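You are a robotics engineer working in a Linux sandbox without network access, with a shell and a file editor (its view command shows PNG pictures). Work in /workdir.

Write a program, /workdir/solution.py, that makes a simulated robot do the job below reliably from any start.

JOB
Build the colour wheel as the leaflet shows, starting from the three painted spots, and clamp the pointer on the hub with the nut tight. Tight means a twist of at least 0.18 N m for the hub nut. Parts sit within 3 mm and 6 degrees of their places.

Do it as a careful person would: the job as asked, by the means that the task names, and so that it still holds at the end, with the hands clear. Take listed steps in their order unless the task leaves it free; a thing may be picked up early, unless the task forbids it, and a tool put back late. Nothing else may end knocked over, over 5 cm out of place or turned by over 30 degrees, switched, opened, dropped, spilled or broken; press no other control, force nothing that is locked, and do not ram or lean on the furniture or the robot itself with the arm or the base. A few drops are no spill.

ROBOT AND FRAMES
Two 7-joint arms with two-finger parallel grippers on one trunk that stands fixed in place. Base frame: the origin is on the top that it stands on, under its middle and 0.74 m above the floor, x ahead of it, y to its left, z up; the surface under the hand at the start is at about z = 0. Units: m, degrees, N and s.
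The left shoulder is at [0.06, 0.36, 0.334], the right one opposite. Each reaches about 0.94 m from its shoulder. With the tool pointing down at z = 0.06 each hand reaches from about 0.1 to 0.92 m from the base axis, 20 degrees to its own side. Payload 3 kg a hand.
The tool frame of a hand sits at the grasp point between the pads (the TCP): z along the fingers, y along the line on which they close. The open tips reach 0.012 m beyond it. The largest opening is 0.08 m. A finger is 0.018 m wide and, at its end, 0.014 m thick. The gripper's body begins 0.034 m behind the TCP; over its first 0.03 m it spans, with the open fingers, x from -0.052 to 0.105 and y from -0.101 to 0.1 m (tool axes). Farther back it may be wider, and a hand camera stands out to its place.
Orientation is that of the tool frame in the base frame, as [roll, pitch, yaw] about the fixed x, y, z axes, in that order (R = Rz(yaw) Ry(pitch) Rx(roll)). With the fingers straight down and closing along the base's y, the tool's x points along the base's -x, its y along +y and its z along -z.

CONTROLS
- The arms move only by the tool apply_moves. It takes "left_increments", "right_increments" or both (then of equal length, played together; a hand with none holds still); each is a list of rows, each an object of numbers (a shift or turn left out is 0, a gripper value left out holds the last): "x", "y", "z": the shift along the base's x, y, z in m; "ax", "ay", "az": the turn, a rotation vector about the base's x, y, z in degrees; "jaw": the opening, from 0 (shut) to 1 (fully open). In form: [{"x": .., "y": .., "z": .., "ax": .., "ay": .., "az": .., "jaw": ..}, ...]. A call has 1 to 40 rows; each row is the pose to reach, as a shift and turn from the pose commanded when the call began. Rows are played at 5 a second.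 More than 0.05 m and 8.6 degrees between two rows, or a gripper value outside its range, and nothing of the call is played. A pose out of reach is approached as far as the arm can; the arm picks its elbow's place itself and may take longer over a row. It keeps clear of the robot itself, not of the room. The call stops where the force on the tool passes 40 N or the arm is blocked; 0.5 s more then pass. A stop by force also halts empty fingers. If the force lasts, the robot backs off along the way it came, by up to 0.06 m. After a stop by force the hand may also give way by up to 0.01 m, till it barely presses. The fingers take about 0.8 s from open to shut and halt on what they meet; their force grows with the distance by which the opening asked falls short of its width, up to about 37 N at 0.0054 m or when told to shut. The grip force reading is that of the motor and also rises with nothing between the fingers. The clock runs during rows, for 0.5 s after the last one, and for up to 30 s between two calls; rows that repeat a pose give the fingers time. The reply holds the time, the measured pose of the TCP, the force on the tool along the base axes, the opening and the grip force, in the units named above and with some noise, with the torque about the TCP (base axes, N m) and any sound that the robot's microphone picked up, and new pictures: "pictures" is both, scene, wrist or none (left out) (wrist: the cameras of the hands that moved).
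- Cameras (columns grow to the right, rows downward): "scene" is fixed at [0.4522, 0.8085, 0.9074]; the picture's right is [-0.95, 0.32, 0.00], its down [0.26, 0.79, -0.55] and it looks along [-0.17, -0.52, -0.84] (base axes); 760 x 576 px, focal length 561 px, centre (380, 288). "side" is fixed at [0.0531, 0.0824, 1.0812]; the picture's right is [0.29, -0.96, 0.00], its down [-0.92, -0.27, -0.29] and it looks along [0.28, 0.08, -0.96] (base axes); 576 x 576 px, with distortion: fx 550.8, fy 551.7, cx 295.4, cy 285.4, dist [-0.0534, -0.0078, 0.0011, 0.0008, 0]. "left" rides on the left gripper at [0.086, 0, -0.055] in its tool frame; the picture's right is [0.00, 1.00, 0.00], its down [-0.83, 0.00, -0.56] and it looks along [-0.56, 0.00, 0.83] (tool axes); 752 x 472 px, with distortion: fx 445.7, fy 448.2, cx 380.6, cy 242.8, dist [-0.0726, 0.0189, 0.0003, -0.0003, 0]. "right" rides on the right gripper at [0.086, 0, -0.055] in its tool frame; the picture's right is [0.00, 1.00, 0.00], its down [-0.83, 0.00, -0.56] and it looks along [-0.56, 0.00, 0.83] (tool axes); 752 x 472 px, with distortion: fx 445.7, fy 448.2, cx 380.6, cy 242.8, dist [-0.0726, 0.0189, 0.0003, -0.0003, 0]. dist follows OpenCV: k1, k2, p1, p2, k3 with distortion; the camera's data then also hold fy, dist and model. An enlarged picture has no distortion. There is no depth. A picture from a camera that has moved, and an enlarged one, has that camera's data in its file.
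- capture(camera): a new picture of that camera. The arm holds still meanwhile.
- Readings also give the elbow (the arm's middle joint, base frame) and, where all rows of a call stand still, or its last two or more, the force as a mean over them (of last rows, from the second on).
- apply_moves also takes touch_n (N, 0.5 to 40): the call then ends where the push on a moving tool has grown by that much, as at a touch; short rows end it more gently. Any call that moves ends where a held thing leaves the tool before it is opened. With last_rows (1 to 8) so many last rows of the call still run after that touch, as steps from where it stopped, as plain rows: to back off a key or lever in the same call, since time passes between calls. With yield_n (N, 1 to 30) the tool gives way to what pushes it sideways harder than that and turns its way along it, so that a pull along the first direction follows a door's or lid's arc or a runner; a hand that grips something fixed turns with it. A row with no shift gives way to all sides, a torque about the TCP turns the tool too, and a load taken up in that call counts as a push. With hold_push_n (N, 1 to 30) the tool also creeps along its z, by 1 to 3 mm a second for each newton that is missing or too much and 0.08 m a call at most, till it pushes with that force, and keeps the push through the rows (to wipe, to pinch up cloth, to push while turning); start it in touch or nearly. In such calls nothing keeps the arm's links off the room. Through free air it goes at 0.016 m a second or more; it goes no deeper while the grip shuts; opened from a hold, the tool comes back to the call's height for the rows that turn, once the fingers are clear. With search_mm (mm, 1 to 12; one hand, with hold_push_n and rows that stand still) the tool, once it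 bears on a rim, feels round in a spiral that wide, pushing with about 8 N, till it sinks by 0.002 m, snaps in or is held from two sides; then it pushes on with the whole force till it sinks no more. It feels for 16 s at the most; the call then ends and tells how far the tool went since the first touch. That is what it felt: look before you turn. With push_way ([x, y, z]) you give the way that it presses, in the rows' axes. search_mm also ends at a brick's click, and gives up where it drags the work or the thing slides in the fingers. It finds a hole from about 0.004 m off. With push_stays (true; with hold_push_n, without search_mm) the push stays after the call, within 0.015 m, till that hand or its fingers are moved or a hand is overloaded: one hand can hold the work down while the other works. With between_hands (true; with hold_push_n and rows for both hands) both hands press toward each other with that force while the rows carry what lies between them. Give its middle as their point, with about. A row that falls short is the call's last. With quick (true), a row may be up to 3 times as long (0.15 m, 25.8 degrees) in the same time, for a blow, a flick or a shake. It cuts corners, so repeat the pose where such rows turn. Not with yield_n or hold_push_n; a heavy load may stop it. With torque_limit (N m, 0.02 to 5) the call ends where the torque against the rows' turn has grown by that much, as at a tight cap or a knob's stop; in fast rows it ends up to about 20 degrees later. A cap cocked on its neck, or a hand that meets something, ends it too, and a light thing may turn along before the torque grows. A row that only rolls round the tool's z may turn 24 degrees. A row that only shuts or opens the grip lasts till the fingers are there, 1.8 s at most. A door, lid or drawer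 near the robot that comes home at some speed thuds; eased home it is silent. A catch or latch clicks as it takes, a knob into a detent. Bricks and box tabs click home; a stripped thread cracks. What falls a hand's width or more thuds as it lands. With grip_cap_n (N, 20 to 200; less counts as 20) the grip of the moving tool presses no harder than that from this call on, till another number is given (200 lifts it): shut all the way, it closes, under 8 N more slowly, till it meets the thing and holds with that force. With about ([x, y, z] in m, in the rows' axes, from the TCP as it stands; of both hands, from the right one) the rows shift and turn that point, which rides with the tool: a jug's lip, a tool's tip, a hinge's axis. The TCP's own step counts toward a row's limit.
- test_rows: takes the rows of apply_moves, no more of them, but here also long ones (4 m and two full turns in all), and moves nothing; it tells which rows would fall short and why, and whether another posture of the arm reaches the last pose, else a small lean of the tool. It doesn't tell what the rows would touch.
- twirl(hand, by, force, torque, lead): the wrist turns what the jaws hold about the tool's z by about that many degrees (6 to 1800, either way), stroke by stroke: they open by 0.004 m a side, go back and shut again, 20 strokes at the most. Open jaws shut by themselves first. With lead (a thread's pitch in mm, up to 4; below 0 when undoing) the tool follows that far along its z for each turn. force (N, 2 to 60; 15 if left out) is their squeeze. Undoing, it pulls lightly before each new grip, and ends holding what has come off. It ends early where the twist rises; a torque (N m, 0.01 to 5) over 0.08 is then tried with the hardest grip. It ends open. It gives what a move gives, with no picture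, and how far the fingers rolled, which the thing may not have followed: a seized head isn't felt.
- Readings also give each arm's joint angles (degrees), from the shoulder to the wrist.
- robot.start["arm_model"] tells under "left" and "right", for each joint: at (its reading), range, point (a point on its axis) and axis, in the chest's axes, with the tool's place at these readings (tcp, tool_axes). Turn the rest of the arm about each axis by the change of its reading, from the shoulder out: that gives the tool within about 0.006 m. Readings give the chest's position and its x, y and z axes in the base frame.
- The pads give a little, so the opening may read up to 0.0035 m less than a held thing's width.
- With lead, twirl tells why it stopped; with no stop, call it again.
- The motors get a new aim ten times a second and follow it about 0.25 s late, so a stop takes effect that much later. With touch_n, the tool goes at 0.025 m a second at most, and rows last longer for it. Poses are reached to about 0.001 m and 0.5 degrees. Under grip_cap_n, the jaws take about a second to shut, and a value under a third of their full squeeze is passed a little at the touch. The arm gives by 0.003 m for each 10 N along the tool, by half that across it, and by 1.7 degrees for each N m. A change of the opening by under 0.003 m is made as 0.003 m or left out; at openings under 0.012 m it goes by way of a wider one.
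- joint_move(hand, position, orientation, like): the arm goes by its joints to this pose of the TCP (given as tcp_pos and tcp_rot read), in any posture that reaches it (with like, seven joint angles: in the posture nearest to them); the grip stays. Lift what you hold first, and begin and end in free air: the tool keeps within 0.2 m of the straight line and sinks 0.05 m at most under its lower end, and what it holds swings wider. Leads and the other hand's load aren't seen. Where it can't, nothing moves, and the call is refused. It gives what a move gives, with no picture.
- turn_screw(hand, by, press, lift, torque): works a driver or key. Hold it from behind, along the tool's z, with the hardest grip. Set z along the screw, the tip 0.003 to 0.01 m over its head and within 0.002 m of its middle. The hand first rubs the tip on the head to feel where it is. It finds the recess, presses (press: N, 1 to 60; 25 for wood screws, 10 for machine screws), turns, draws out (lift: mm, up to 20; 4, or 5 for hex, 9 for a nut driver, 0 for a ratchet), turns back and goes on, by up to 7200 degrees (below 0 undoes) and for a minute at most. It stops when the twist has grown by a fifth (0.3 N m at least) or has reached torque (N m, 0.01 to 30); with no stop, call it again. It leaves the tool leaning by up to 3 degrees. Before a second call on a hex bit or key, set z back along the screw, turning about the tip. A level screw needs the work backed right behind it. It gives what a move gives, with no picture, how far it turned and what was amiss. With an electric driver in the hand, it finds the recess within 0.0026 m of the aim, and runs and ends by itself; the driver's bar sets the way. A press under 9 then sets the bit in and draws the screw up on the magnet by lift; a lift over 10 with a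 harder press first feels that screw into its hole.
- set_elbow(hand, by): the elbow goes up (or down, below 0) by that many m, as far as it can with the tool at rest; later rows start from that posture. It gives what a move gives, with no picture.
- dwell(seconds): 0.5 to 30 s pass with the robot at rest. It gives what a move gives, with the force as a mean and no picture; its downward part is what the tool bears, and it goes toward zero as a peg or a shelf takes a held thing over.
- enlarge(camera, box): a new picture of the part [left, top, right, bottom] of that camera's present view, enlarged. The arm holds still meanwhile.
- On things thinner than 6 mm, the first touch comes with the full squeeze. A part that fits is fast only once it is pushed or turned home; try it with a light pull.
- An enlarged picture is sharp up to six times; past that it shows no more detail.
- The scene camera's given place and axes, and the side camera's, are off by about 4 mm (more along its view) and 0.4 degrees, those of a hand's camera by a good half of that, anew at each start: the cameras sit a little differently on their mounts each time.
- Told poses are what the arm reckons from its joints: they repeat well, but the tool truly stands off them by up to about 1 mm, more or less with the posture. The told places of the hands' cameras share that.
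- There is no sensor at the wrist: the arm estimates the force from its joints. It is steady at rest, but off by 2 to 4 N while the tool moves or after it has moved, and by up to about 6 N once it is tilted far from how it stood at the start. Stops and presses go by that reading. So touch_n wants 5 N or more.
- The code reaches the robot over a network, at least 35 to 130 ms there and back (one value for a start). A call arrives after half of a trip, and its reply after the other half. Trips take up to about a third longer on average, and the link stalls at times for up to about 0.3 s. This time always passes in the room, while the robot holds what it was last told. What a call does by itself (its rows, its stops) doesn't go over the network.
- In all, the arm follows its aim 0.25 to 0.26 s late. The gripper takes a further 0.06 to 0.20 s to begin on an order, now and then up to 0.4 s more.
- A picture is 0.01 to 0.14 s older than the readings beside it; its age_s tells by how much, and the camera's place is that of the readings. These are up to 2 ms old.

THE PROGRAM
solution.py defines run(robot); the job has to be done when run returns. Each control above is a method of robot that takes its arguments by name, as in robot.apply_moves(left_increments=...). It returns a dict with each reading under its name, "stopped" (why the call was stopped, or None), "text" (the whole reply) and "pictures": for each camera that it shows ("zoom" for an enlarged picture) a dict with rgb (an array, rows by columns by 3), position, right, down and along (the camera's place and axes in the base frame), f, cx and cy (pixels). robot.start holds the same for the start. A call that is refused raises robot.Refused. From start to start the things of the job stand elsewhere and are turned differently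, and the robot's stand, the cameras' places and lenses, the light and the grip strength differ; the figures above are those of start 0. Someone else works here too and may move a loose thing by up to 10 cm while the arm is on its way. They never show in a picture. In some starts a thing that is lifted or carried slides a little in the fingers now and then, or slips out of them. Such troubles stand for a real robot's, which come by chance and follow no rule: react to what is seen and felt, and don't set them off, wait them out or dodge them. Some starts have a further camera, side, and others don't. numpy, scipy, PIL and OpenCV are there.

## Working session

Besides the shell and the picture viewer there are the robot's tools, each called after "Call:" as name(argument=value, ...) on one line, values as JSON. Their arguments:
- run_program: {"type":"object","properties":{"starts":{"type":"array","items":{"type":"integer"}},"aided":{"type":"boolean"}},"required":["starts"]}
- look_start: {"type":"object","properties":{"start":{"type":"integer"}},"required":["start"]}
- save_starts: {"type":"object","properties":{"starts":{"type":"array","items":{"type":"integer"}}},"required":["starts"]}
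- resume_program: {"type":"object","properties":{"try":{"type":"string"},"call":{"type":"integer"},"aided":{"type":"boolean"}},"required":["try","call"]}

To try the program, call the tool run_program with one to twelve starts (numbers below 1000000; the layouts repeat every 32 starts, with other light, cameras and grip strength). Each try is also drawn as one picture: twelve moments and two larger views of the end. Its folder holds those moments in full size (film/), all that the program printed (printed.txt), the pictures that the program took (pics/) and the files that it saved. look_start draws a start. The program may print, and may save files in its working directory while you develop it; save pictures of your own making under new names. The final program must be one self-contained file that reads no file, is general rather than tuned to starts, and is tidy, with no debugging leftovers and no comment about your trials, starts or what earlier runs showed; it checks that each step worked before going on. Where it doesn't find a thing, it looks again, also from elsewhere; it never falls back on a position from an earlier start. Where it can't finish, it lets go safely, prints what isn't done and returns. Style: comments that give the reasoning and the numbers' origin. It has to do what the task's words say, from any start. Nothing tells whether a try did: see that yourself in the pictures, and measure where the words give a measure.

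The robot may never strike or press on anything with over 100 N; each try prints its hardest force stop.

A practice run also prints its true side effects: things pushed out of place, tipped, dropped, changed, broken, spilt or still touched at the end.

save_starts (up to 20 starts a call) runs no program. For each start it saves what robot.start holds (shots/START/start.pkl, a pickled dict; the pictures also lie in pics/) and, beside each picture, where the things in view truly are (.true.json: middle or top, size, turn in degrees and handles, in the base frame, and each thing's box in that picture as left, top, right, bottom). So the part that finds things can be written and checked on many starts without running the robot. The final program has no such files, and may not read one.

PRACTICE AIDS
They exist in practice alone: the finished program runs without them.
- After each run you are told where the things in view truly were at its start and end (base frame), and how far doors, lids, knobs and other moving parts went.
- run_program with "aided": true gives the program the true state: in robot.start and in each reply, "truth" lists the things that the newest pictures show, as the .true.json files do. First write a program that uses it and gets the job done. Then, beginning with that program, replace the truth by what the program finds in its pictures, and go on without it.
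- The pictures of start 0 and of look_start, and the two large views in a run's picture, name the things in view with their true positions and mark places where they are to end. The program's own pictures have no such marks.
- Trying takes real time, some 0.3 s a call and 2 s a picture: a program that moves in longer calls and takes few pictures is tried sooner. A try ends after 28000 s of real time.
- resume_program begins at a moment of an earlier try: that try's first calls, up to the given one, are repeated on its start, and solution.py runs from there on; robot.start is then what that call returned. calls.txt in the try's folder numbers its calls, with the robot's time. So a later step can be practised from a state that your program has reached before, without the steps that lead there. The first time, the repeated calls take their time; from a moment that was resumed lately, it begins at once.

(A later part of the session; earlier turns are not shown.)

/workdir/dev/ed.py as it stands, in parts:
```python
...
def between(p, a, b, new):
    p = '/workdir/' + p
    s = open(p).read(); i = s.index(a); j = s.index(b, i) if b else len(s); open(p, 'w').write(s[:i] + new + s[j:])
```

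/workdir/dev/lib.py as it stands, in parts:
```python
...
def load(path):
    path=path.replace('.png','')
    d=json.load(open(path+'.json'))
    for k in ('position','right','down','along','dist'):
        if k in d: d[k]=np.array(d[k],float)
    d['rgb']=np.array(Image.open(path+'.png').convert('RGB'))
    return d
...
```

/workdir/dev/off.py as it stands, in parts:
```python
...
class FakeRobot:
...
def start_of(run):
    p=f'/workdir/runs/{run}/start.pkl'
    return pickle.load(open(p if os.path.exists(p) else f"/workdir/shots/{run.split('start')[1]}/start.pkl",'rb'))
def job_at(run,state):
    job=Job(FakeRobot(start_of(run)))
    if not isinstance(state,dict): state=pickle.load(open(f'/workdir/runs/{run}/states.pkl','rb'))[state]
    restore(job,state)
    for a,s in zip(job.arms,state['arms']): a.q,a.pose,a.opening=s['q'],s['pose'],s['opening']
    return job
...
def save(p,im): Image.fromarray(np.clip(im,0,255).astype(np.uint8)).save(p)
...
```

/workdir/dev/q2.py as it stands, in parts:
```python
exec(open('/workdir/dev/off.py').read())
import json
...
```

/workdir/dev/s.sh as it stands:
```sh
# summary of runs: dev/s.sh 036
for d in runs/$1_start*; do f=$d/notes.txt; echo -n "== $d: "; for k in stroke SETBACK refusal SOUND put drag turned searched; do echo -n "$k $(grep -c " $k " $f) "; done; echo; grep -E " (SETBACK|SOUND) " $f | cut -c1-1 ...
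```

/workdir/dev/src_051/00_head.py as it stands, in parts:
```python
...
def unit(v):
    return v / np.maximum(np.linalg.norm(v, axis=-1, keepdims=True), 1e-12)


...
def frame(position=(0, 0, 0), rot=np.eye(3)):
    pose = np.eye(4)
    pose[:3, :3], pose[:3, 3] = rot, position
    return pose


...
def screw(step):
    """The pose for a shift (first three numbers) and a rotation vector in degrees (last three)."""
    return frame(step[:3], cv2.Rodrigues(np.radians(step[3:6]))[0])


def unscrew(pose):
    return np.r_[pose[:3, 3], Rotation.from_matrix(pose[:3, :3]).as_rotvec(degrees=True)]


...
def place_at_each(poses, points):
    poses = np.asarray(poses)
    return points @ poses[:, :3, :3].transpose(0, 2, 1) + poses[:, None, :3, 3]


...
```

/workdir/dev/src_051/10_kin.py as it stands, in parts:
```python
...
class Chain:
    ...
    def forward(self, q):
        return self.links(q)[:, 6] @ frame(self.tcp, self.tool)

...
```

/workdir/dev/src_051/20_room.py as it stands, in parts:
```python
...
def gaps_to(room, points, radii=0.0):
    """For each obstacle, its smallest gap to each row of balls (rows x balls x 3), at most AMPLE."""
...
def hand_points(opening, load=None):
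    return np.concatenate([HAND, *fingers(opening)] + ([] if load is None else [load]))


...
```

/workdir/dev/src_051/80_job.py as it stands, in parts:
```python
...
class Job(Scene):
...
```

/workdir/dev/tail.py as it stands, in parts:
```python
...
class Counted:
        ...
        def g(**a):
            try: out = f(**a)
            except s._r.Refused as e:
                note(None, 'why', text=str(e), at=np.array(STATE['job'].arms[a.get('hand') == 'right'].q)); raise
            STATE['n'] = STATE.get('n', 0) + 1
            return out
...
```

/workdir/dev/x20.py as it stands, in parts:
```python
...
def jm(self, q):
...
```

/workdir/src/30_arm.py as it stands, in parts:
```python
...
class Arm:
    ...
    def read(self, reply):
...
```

```bash
cd /workdir && sh dev/s.sh 058 | cut -c1-200 | head -70; cat runs/058_*/notes.txt | grep -B2 "passed its limit" | cut -c1-220; cat > dev/q3.py <<'E'
import json,glob,numpy as np,sys
np.set_printoptions(precision=1,suppress=True,linewidth=200)
R=[dict(json.loads(l),run=f.split('/')[1]) for f in sorted(glob.glob(f'runs/{sys.argv[1]}_*/jm.jsonl')) for l in open(f)]
ok=[r for r in R if r['ok']]; print(len(R),len(ok),'refused empty',sum(1 for r in R if r['ok'] is False and not r['load']),'refused load',sum(1 for r in R if r['ok'] is False and r['load']))
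from PIL import Image,ImageDraw
im=Image.new('RGB',(1200,700),'white'); d=ImageDraw.Draw(im)
for r in ok:
    r['dq']=np.abs(np.array(r['got'])-r['a']); r['t']=r['dt']-min(r['cpu'],30)
    x=20+r['dq'].max()*3.5; y=680-r['t']*60
    d.ellipse((x-2,y-2,x+2,y+2),fill='red' if r['load'] else 'blue')
im.save('dev/m_a.png')
dev=np.array([np.abs(np.array(r['got'])-r['b']).max() for r in ok]); print('end posture off',np.percentile(dev,[50,90,99,100]))
for r in sorted(ok,key=lambda r:-np.abs(np.array(r['got'])-r['b']).max())[:12]: print(r['run'],r['n'],r['load'],np.array(r['a']),np.array(r['b']),np.array(r['got']))
E
python3 dev/q3.py 058
```

```text
== runs/058_start3073: stroke 22 SETBACK 0 refusal 25 SOUND 0 put 0 drag 0 turned 0 searched 0 
== runs/058_start3074: stroke 22 SETBACK 1 refusal 31 SOUND 0 put 2 drag 0 turned 0 searched 1 
154 291s c71 SETBACK why=a part slipped out of the fingers
== runs/058_start3077: stroke 21 SETBACK 1 refusal 31 SOUND 0 put 1 drag 0 turned 2 searched 1 
210 380s c77 SETBACK why=the fingers did not close on the red-orange
== runs/058_start3078: stroke 22 SETBACK 1 refusal 37 SOUND 0 put 0 drag 0 turned 3 searched 0 
46 115s c51 SETBACK why=the fingers did not close on the red
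== runs/058_start3079: stroke 21 SETBACK 1 refusal 28 SOUND 0 put 0 drag 0 turned 2 searched 0 
280 488s c89 SETBACK why=the fingers did not close on the blue-violet
== runs/058_start3080: stroke 22 SETBACK 0 refusal 45 SOUND 0 put 3 drag 0 turned 2 searched 0 
== runs/058_start3081: stroke 21 SETBACK 0 refusal 13 SOUND 0 put 0 drag 0 turned 1 searched 1 
== runs/058_start3086: stroke 21 SETBACK 1 refusal 30 SOUND 0 put 0 drag 0 turned 1 searched 0 
44 115s c51 SETBACK why=the fingers did not close on the red
== runs/058_start3088: stroke 21 SETBACK 2 refusal 29 SOUND 0 put 0 drag 0 turned 0 searched 0 
249 452s c80 SETBACK why=a part slipped out of the fingers
256 464s c82 SETBACK why=the yellow-green is not in its place
== runs/058_start3091: stroke 21 SETBACK 3 refusal 19 SOUND 0 put 2 drag 0 turned 1 searched 0 
140 267s c70 SETBACK why=the fingers did not close on the violet
159 311s c81 SETBACK why=a part slipped out of the fingers
166 321s c82 SETBACK why=the green is not in its place
== runs/058_start3095: stroke 21 SETBACK 0 refusal 31 SOUND 0 put 3 drag 0 turned 1 searched 0 
== runs/058_start3098: stroke 22 SETBACK 1 refusal 22 SOUND 0 put 1 drag 0 turned 2 searched 1 
212 385s c81 SETBACK why=the fingers did not close on the red-orange
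260 470s c91 align off=[-0.12 -0.86 1.14 0.20 -0.06 0.16]
261 471s c91 in left=0.16 off=[0.44 -0.43 -0.16 -0.20 -0.16 -0.34] force=[-1.40 -2.90 4.20] q=[52 18 23 159 126 -8.70 -111]
262 472s c91 stopped why=stopped in row 1 (left hand): the force on the tool passed its limit at 40 N (the readings are from after the stop); the commanded pose is now the measured one
--
243 450s c90 disc n=91 q=0.88 step=[0.26 -0.07 1.12 0.46 0.03 0.04]
244 451s c90 align off=[0.22 0.55 -0.09 -0.14 -0.17 -0.20]
245 453s c90 stopped why=stopped in row 3 (left hand): the force on the tool passed its limit at 40 N (the readings are from after the stop); the commanded pose is now the measured one
--
94 189s c58 align off=[-0.26 -0.09 0.48 0.02 0.12 -0.07]
95 190s c58 in left=0.38 off=[0.04 -0.29 -0.39 -0.16 -0.28 0.03] force=[-1.50 2.50 3.50] q=[74 39 1.60 113 18 21 -61]
96 191s c58 stopped why=stopped in row 1 (right hand): the force on the tool passed its limit at 40 N (the readings are from after the stop); the commanded pose is now the measured one
1943 1599 refused empty 0 refused load 341
end posture off [ 1.4  4.5 12.1 39. ]
058_start3079 128 True [ 47.3  -1.4   9.8 170.1  -0.6  11.   61.7] [-23.1   0.4  17.9 167.3  -1.6  12.4 -34. ] [ 15.9   0.4 -20.8 167.2   0.   12.6 -35. ]
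058_start3080 236 True [-12.    2.3   3.7 163.9   2.1  14.2 -91.2] [  42.4    0.7    7.3  166.7   -0.1   12.7 -130. ] [  15.2    0.8   34.1  166.6   -1.7   13.  -128.7]
058_start3088 155 False [ 14.3  -7.    4.8 140.4  -5.8  80.   -8.3] [ -40.2    1.    -2.8  166.4   -0.5   12.7 -132. ] [ -13.7    1.   -28.7  166.5    1.7   12.5 -133.5]
058_start3081 190 True [-45.4   5.   -1.9 159.9   1.5  15.1  41.1] [ 71.2   0.5 -31.7 167.    2.2  12.7  18. ] [ 49.1   0.5  -9.7 166.9   2.1  12.9  17.9]
058_start3095 450 True [  7.5   8.8   0.8 160.5 -67.4 -13.5  57.2] [  15.3   11.    -2.4  149.3 -151.   -13.5  116. ] [  28.1   10.7  -19.1  152.1 -134.8  -14.2   96.8]
058_start3091 13 False [   6.7   -8.6  -17.6  162.1  149.2   24.9 -194.3] [  -3.5   -2.   -15.6  169.7  -17.8  -12.3 -144. ] [  14.5   -2.2  -31.9  170.   -11.4  -12.4 -148.8]
058_start3098 45 False [ -9.1   0.3 -16.9 167.4   1.9  12.4  56.1] [  8.3   0.2 -33.8 167.5   0.6  12.3  58. ] [ -8.7   0.3 -16.5 167.5   1.8  12.3  56.9]
058_start3086 345 True [-21.7   5.2   0.4 159.7   0.4  15.2 -38.8] [  27.    -1.4    9.6  169.9    1.2   11.7 -194. ] [  10.7   -1.6   26.8  169.9    4.8   11.5 -196.3]
058_start3095 240 True [ -37.7   -1.7  -14.3  170.4   -1.6   11.5 -113.3] [ 30.3   0.5  20.9 167.2  -0.1  12.5  32. ] [ 13.5   0.6  37.5 167.1  -0.2  12.5  31.8]
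058_start3098 241 True [ -24.2    6.4    1.9  157.7    0.    15.8 -113.1] [  38.2   -1.8   -7.   170.3   -2.8   11.7 -136. ] [  22.2   -1.7    9.7  170.3   -0.6   11.7 -137.4]
058_start3079 121 False [  18.6    4.     6.2  161.6   -1.1   14.5 -124.6] [ 55.1  -1.2   3.7 168.6  14.6  14.4  48. ] [ 39.7  -1.3  19.5 168.6  15.7  14.6  47.3]
058_start3074 57 False [ 69.7   0.   -3.9 169.2 148.1 -10.8  76.8] [ 53.1  -0.3  10.3 168.8 148.9  -9.9  74. ] [ 68.8  -0.3  -4.5 169.1 147.4  -9.9  76.5]
```

View /workdir/dev/m_a.png

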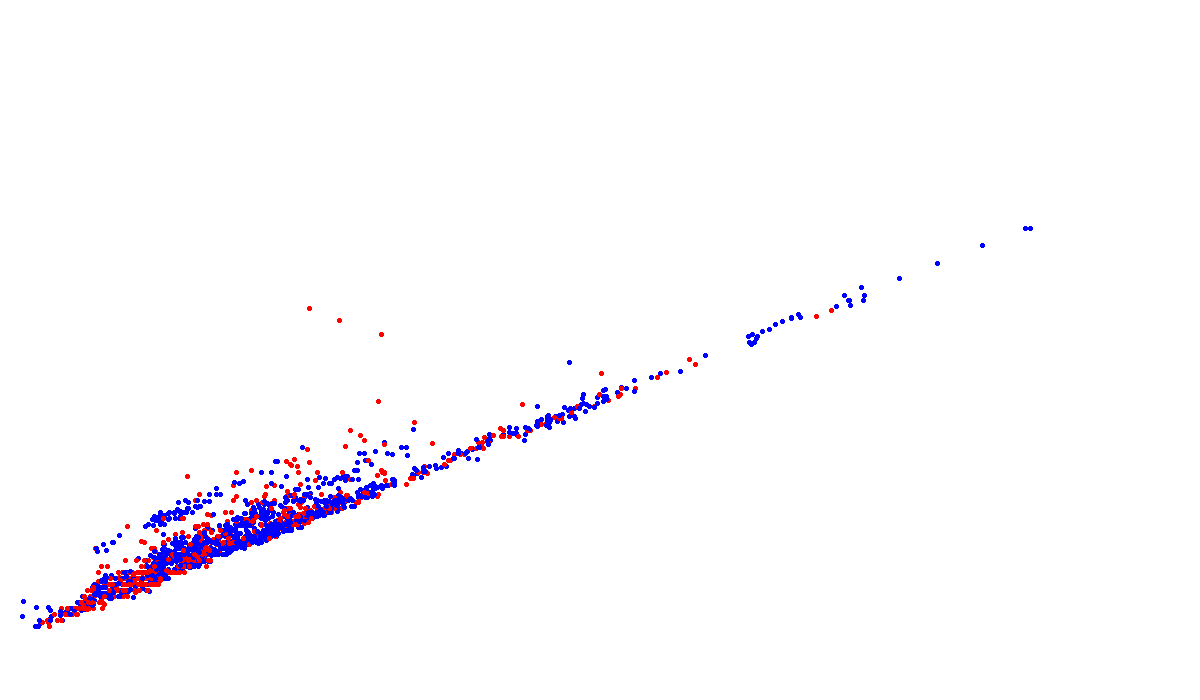

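```bash
cd /workdir && cat >> dev/q3.py <<'E'
from scipy.optimize import least_squares
D=np.array([np.r_[r['dq'],r['length']*100] for r in ok]); T=np.array([r['t'] for r in ok])
f=lambda x: x[0]+(D/x[1:]).max(1)
x=least_squares(lambda x:f(x)-T,[1,40,40,40,40,40,40,40,25],loss='cauchy',f_scale=.15).x; print(x)
res=T-f(x); print(np.percentile(res,[1,50,90,99,100]))
for i in np.argsort(-res)[:22]:
    r=ok[i]; print(r['run'][-4:],r['n'],r['side'][0],int(r['load']),f"res {res[i]:.1f} cpu {r['cpu']:.1f} off {r['off']*1e3:.0f} sink {r['sink']*1e3:.0f} len {r['length']:.2f}",np.array(r['a']).round().astype(int),np.array(r['got']).round().astype(int))
for k in (True,False):
    o=np.array([r['off'] for r in R if r['load'] and r['ok'] is k])*1e3; print(k,len(o),np.percentile(o,[0,5,25,50,75,95,100]))
E
python3 dev/q3.py 058 | tail -27
```

```text
058_start3074 57 False [ 69.7   0.   -3.9 169.2 148.1 -10.8  76.8] [ 53.1  -0.3  10.3 168.8 148.9  -9.9  74. ] [ 68.8  -0.3  -4.5 169.1 147.4  -9.9  76.5]
[ 0.8 35.4 34.5 36.7 36.1 42.8 43.5 43.2 39.6]
[-0.2  0.   0.3  0.9  3.4]
3077 259 l 1 res 3.4 cpu 0.0 off 32 sink 0 len 0.19 [-65   0  16 169  64   6   9] [-46  10   6 164 -15 -12 -74]
3074 87 l 1 res 3.0 cpu 0.6 off 58 sink 13 len 0.32 [-41  14  37 155 158 -25  16] [ -1  16  31 144 104   0 -76]
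3080 277 l 1 res 2.0 cpu 0.8 off 114 sink 11 len 0.48 [ -65    7  -18  164 -158  -20  -23] [ 38   8 -23 157 -62  11  81]
3073 201 l 1 res 1.4 cpu 0.0 off 39 sink 1 len 0.29 [-30  14  12 145  80  16 -63] [ -5  12  33 149 128  -9 -15]
3080 410 l 1 res 1.4 cpu 0.1 off 56 sink 1 len 0.34 [  71   14    6  145   50   23 -120] [ 19  13   4 157 -53  -8 -30]
3088 49 l 1 res 1.2 cpu 0.0 off 42 sink 4 len 0.23 [-59  11  27 159 152 -23  -6] [-22   9  12 157  90  -2 -56]
3074 88 l 1 res 1.1 cpu 0.0 off 30 sink 0 len 0.19 [ -1  16  31 144 104   0 -76] [  27   20   12  134   38   25 -124]
3088 413 l 1 res 1.1 cpu 0.0 off 6 sink 4 len 0.20 [-18  16  19 145 102  -6  44] [-16  18  36 144 153 -24  44]
3086 361 l 1 res 1.0 cpu 0.1 off 27 sink 0 len 0.15 [ 68  16   3 141  -3  23  43] [ 61  16 -14 143 -79   1 -33]
3098 312 l 1 res 1.0 cpu 0.4 off 10 sink 0 len 0.19 [-119   10   29  160 -128  -12   62] [-87  20  26 162 -49 -22  31]
3074 189 l 1 res 1.0 cpu 0.0 off 28 sink 0 len 0.24 [-30  14  31 152  92  -7 -29] [  8  13  15 151  42   6 -67]
3079 53 l 1 res 1.0 cpu 0.1 off 44 sink 4 len 0.22 [-74  13  36 157 155 -24   8] [-30  10  16 157  94  -3 -51]
3095 86 l 1 res 1.0 cpu 0.2 off 40 sink 0 len 0.16 [ 50  19  -1 134 -11  35 -30] [  34   13  -10  146  -89    4 -104]
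3077 239 l 1 res 1.0 cpu 0.2 off 40 sink 0 len 0.16 [ -25    4    2  162    0   14 -114] [-16   6  31 161  97  -4 -40]
3095 388 l 1 res 0.9 cpu 0.2 off 20 sink 0 len 0.12 [ -21   -2   -4  170    0   11 -115] [-12   8  13 156  77  -5 -65]
3074 66 r 1 res 0.9 cpu 0.0 off 9 sink 0 len 0.23 [ 89  13 -22 145  93   7  18] [ 61  34   9 110  18  32 -75]
3095 352 r 1 res 0.9 cpu 0.1 off 12 sink 3 len 0.21 [  40   11  -31  154 -138  -20   58] [ 45  18 -16 141 -98   1  42]
3073 235 l 1 res 0.9 cpu 0.0 off 27 sink 0 len 0.14 [ -48   18    1  137   -1   24 -140] [-40  18  16 140  77   1 -61]
3088 403 l 0 res 0.9 cpu 0.7 off 24 sink 0 len 0.25 [ 19  -7   0 140  -6  80  -8] [-15   6   0 146   1  36  43]
3091 272 l 1 res 0.9 cpu 0.2 off 41 sink 0 len 0.17 [ -32    0    9  169   -1   11 -110] [ -8   4  29 164  98  -5 -37]
3081 133 l 1 res 0.8 cpu 0.2 off 14 sink 0 len 0.17 [  46   28    5  118    8   40 -133] [ 44  15  10 146  91   2 -64]
3095 112 r 0 res 0.8 cpu 1.4 off 60 sink 0 len 0.50 [ 73  32  -6 113   6  35  -8] [ 27   2 -10 136   4  43  -8]
True 549 [  0.2   1.1   4.4  13.7  30.3  63.4 152.5]
False 341 [  1.4   3.5  10.8  36.2  66.7 122.  154.9]
```

```bash
cd /workdir && cat >> dev/q3.py <<'E'
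exec(open('/workdir/dev/off.py').read())
jobs={}
rows=[]
for r in R:
    if not r['load'] or r['ok'] is None: continue
    j=jobs.setdefault(r['run'],None) or jobs.__setitem__(r['run'],Job(FakeRobot(start_of(r['run'])))) or jobs[r['run']]
    ch=j.arms[r['side']=='right'].chain
    P=ch.forward(np.linspace(r['a'],r['b'],41)); tilt=np.degrees(np.arccos(np.clip(P[:,:3,2]@P[0,:3,2],-1,1))).max()
    rot=np.degrees(Rotation.from_matrix(P[0,:3,:3].T@P[-1,:3,:3]).magnitude())
    zs=P[:,2,3]; 
    rows.append([r['ok'],tilt,rot,np.abs(np.subtract(r['b'],r['a'])).max(),r['off']*1e3,r['sink']*1e3,(zs.max()-zs[[0,-1]].max())*1e3,r['length']*1e3,min(zs)*1e3,(r.get('t',0)-(x[0]+(np.r_[r['dq'],r['length']*100]/x[1:]).max())) if r['ok'] else np.nan])
A=np.array(rows,float)
for k,n in enumerate('tilt rot dq off sink rise len zmin'.split(),1):
    print(n,np.percentile(A[A[:,0]==1,k],[0,5,50,95,99,100]),np.percentile(A[A[:,0]==0,k],[0,1,5,50,95,100]))
print(A[np.argsort(-np.nan_to_num(A[:,-1]))[:12]])
im=Image.new('RGB',(1200,700),'white'); d=ImageDraw.Draw(im)
for a in A:
    xx,yy=20+a[2]*6,680-a[7]*.9; d.ellipse((xx-3,yy-3,xx+3,yy+3),fill='red' if not a[0] else 'green' if a[-1]>.8 else 'blue')
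im.save('dev/m_a.png')
E
python3 dev/q3.py 058 | tail -20
```

```text
tilt [ 0.06  0.22  9.57 27.62 34.86 49.8 ] [ 2.58  4.06  6.49 17.15 29.63 43.12]
rot [  0.19   9.    41.54 150.45 174.16 179.93] [  3.78  11.62  19.6   66.7  165.09 179.49]
dq [  7.67  18.38  51.73 140.34 180.27 232.2 ] [ 31.4   36.18  44.1   82.78 155.76 214.3 ]
off [  0.17   1.08  13.74  63.36 110.9  152.5 ] [  1.41   2.02   3.47  36.24 121.96 154.88]
sink [ 0.    0.    0.    5.51 10.23 16.97] [ 0.    0.    0.    0.06  7.24 10.89]
rise [ 0.    0.    0.    4.74  9.68 16.92] [ 0.    0.    0.    0.02 12.01 19.18]
len [ 12.78  51.15 155.2  412.67 569.38 590.36] [ 45.33  75.96 101.94 235.57 451.46 625.22]
zmin [ 67.82  77.26  84.79  92.96 117.65 159.92] [ 74.11  75.03  77.23  83.65  92.33 114.96]
[[  1.     7.75 169.54  81.31  31.83   0.     1.91 187.96  84.76   3.45]
 [  1.    30.49 179.77  91.7   58.36  13.18   0.   321.77  72.27   3.04]
 [  1.    21.48 102.67 104.65 113.99  10.75   0.   484.9   74.27   2.02]
 [  1.    11.15  55.37  51.56  38.5    0.75   0.33 289.86  84.4    1.44]
 [  1.    28.02  49.86 109.89  56.24   0.88   0.45 340.99  82.18   1.41]
 [  1.    24.24 134.16  59.62  41.6    3.5    0.   226.68  75.75   1.17]
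 [  1.    22.64 126.71  64.36  29.64   0.     3.26 194.69  86.11   1.11]
 [  1.    18.17  37.65  51.73   6.15   3.83   0.   195.84  77.67   1.06]
 [  1.    21.16 130.44  76.5   27.29   0.     2.94 147.02  84.94   1.03]
 [  1.    15.01  26.41  77.67   9.88   0.     9.77 191.62  84.89   1.01]
 [  1.    13.97 111.64  48.43  27.6    0.     0.36 241.09  81.16   0.99]
 [  1.    23.72 145.93  60.41  43.58   3.62   0.   220.37  74.11   0.98]]
```

View /workdir/dev/m_a.png

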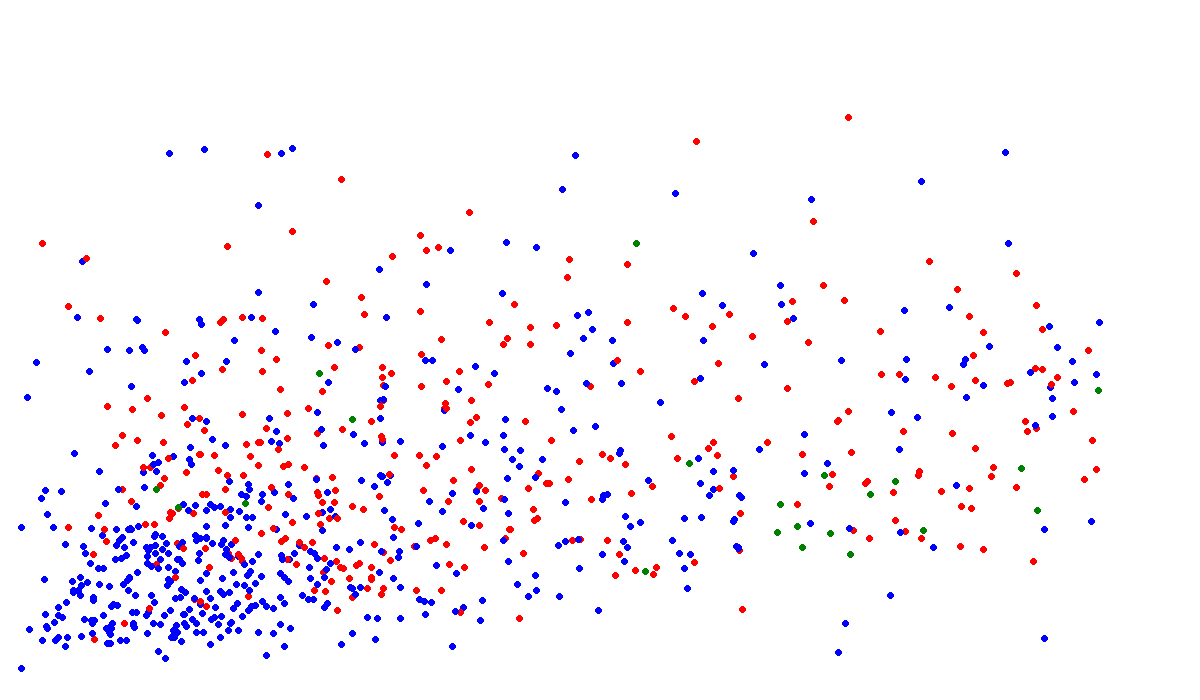

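```bash
cd /workdir && python3 - <<'E'
s=open('dev/q3.py').read()
s=s[:s.index("    rows.append(")]+'''    up=P[:,2,:3]; ang=lambda a,b: np.degrees(np.arccos(np.clip((a*b).sum(-1),-1,1)))
    z=P[:,:3,2]; sl=ang(z,-Z)
    f1=ang(z,unit(np.linspace(z[0],z[-1],41))).max(); f2=sl.max()-sl[[0,-1]].max(); f3=ang(up,unit(np.linspace(up[0],up[-1],41))).max()
    f4=ang(up,up[0]).max()-ang(up[-1],up[0]); f5=np.minimum(ang(up,up[0]),ang(up,up[-1])).max()-ang(up[-1],up[0])/2; f6=(ang(up,up[0])+ang(up,up[-1])).max()-ang(up[-1],up[0])
    f7=np.maximum(ang(up,up[0]),ang(up,up[-1])).max()-ang(up[-1],up[0]); f8=np.minimum(ang(up,up[0]),ang(up,up[-1])).max()
    rows.append([r['ok'],f1,f2,f3,f4,f5,f6,f7,f8,(r.get('t',0)-(x[0]+(np.r_[r['dq'],r['length']*100]/x[1:]).max())) if r['ok'] else np.nan])
A=np.array(rows,float)
for k in range(1,9):
    print(k,np.percentile(A[(A[:,0]==1)&(A[:,-1]<.25),k],[50,75,90,95,99,100]),np.percentile(A[A[:,0]==0,k],[0,1,5,25,50,100]))
print(A[np.argsort(-np.nan_to_num(A[:,-1]))[:12]])
'''
open('dev/q4.py','w').write(s)
E
python3 dev/q4.py 058 | tail -20
```

```text
1 [ 1.27  2.61  6.26  7.92 11.08 15.86] [ 1.13  1.24  1.73  4.02  7.04 27.6 ]
2 [0.   0.02 0.37 0.79 1.66 2.19] [ 0.    0.    0.    0.    0.8  24.94]
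3 [ 1.46  2.46  6.2   7.76 11.24 15.78] [ 2.13  2.29  2.62  4.67  7.75 26.42]
4 [ 0.    0.    0.3   0.88  2.74 10.88] [ 0.    0.    0.    0.    0.   24.58]
5 [ 0.07  0.34  1.13  2.15  5.48 11.01] [-0.39 -0.27 -0.09  0.44  1.58 24.77]
6 [ 0.33  1.    2.96  4.59 11.95 22.19] [ 0.01  0.06  0.49  1.68  5.24 49.92]
7 [ 0.    0.03  0.43  1.01  2.74 11.05] [ 0.    0.    0.    0.    0.22 24.95]
8 [ 4.08  7.45 11.45 12.85 16.48 19.53] [ 1.78  2.77  4.85  7.86 10.99 24.96]
[[ 1.    5.63  0.   10.19  0.    3.24  6.55  0.   17.06  3.45]
 [ 1.   10.5   0.   13.32  0.    6.27 13.86  2.38 15.34  3.04]
 [ 1.    5.14  0.01  9.37  1.82  4.84 13.64  6.1   7.86  2.02]
 [ 1.    3.13  0.01  5.23  0.    1.02  2.41  0.   11.33  1.44]
 [ 1.    9.41  0.   11.99  3.69  2.86 10.91  3.69 11.36  1.41]
 [ 1.    7.43  0.    4.68  0.19  1.8   4.02  0.19  5.96  1.17]
 [ 1.    8.26  3.71  8.6   0.    2.75  5.63  0.   14.06  1.11]
 [ 1.    2.94  0.    2.95  0.    0.03  0.36  0.    9.13  1.06]
 [ 1.    5.74  0.   12.8   0.    5.58 11.83  0.82 16.32  1.03]
 [ 1.    3.65  0.    3.48  0.    0.06  0.22  0.    9.3   1.01]
 [ 1.    3.71  1.34  3.77  0.    0.83  1.86  0.    7.97  0.99]
 [ 1.    8.01  0.    5.55  0.37  2.32  5.05  0.37  6.87  0.98]]
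```

```bash
cd /workdir && python3 - <<'E'
s=open('dev/q3.py').read()
s=s[:s.index("jobs={}")]+'''
out=[]
for run in sorted({r['run'] for r in ok}):
    S=pickle.load(open(f'runs/{run}/states.pkl','rb')); ks=sorted(S)
    for r in ok:
        if r['run']!=run or not r['load']: continue
        k=max(k for k in ks if k<r['n']); job=job_at(run,S[k]); arm=job.arms[r['side']=='right']
        if arm.load is None: continue
        a,b=arm.chain.forward([r['a'],r['got']]); st=unscrew(frame(b[:3,3]-a[:3,3],b[:3,:3]@a[:3,:3].T))
        line=np.array([frame(a[:3,3]+t*st[:3],screw(np.r_[0,0,0,t*st[3:]])[:3,:3]@a[:3,:3]) for t in np.linspace(0,1,40)])
        room=job.room(arm); g=gaps_to(room,place_at_each(line,hand_points(arm.opening,arm.load)))
        g2=gaps_to(room,place_at_each(arm.chain.forward(np.linspace(r['a'],r['got'],40)),hand_points(arm.opening,arm.load)))
        i=g.min(1).argmin(); out.append((g.min()*1e3,i,len(room),g2.min()*1e3,r['t']-(x[0]+(np.r_[r['dq'],r['length']*100]/x[1:]).max()),int(run[-4:]),r['n']))
print(len(out)); print(np.array(sorted(out)[:25]))
'''
open('dev/q4.py','w').write(s)
E
python3 dev/q4.py 058 | tail -26
```

```text
549
[[ -57.53    6.     38.      2.06    2.02 3080.    277.  ]
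 [ -38.27    6.     38.     28.66    0.   3080.    323.  ]
 [  -8.98    6.     38.     -8.98    0.36 3095.    122.  ]
 [  -4.23    6.     38.      4.6    -0.02 3073.    219.  ]
 [  -0.44    6.     38.     17.      0.19 3095.    312.  ]
 [   0.02    7.     38.      0.02    0.04 3080.    104.  ]
 [   0.14    6.     38.      0.14    0.22 3077.    261.  ]
 [   0.36    6.     38.     -0.76   -0.09 3080.    129.  ]
 [   0.48    7.     38.      0.48    0.03 3091.    218.  ]
 [   0.53    6.     38.      0.53    0.13 3095.    331.  ]
 [   0.86    7.     38.      0.86    0.04 3073.    127.  ]
 [   0.88    6.     38.     21.02    0.03 3081.    224.  ]
 [   1.1     7.     38.      1.1    -0.1  3095.    174.  ]
 [   1.16    6.     38.      1.16    0.   3088.    214.  ]
 [   1.31    6.     38.      1.31   -0.13 3081.    135.  ]
 [   1.36    6.     38.      1.36    0.41 3086.    120.  ]
 [   1.54    6.     38.      1.54    0.06 3088.    125.  ]
 [   2.64    6.     38.      2.64    0.26 3080.    449.  ]
 [   2.81    6.     38.      2.81   -0.11 3098.    172.  ]
 [   2.98    6.     38.      2.98    0.1  3080.     65.  ]
 [   3.76    6.     38.      3.76    0.4  3073.     49.  ]
 [   4.4     6.     38.      4.4     0.56 3080.     86.  ]
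 [   4.85    6.     38.      4.85   -0.04 3098.    443.  ]
 [   5.38    6.     38.     13.01   -0.04 3095.    240.  ]
 [   6.33    6.     38.      6.33    0.23 3095.     71.  ]]
```

```bash
cd /workdir && cat > dev/e1.py <<'E'
exec(open('dev/ed.py').read())
between('src/30_arm.py','''        stray, heights =''','''        if self.load is not None and (stray''','''        stray = np.abs(poses - np.linspace(poses[0], poses[-1], len(q)))
        sink = poses[[0, -1], 2, 3].min() - poses[:, 2, 3].min()
        # Were the tool to stray 0.2 m from the straight line or to sink 0.05 m under its lower end,
        # the controller would take a way of its own, blind to the room. Both limits get a margin.
        if np.linalg.norm(stray[:, :3, 3], axis=1).max() > 0.16 or sink > 0.035:
            return False
''')
E
python3 dev/e1.py && python3 dev/final.py && diff solution.py dev/final_052.py; cp solution.py dev/final_059.py; rm -rf dev/src_059; cp -r src dev/src_059
```

```text
2040 lines; longest 110
387,394c387,390
<         stray = np.abs(poses - np.linspace(poses[0], poses[-1], len(q)))
<         sink = poses[[0, -1], 2, 3].min() - poses[:, 2, 3].min()
<         # Were the tool to stray 0.2 m from the straight line or to sink 0.05 m under its lower end,
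<         # the controller would take a way of its own, blind to the room. Both limits get a margin.
<         if np.linalg.norm(stray[:, :3, 3], axis=1).max() > 0.16 or sink > 0.035:
<             return False
<         if self.load is not None and (stray[:, 2, 3].max() > 0.02 or stray[:, 2, 2].max() > 0.1):
<             return False
---
>         if self.load is not None:
>             for track, allowed in ((poses[:, 2, 3], 0.02), (poses[:, 2, 2], 0.1)):
>                 if np.abs(track - np.linspace(track[0], track[-1], len(q))).max() > allowed:
>                     return False
```

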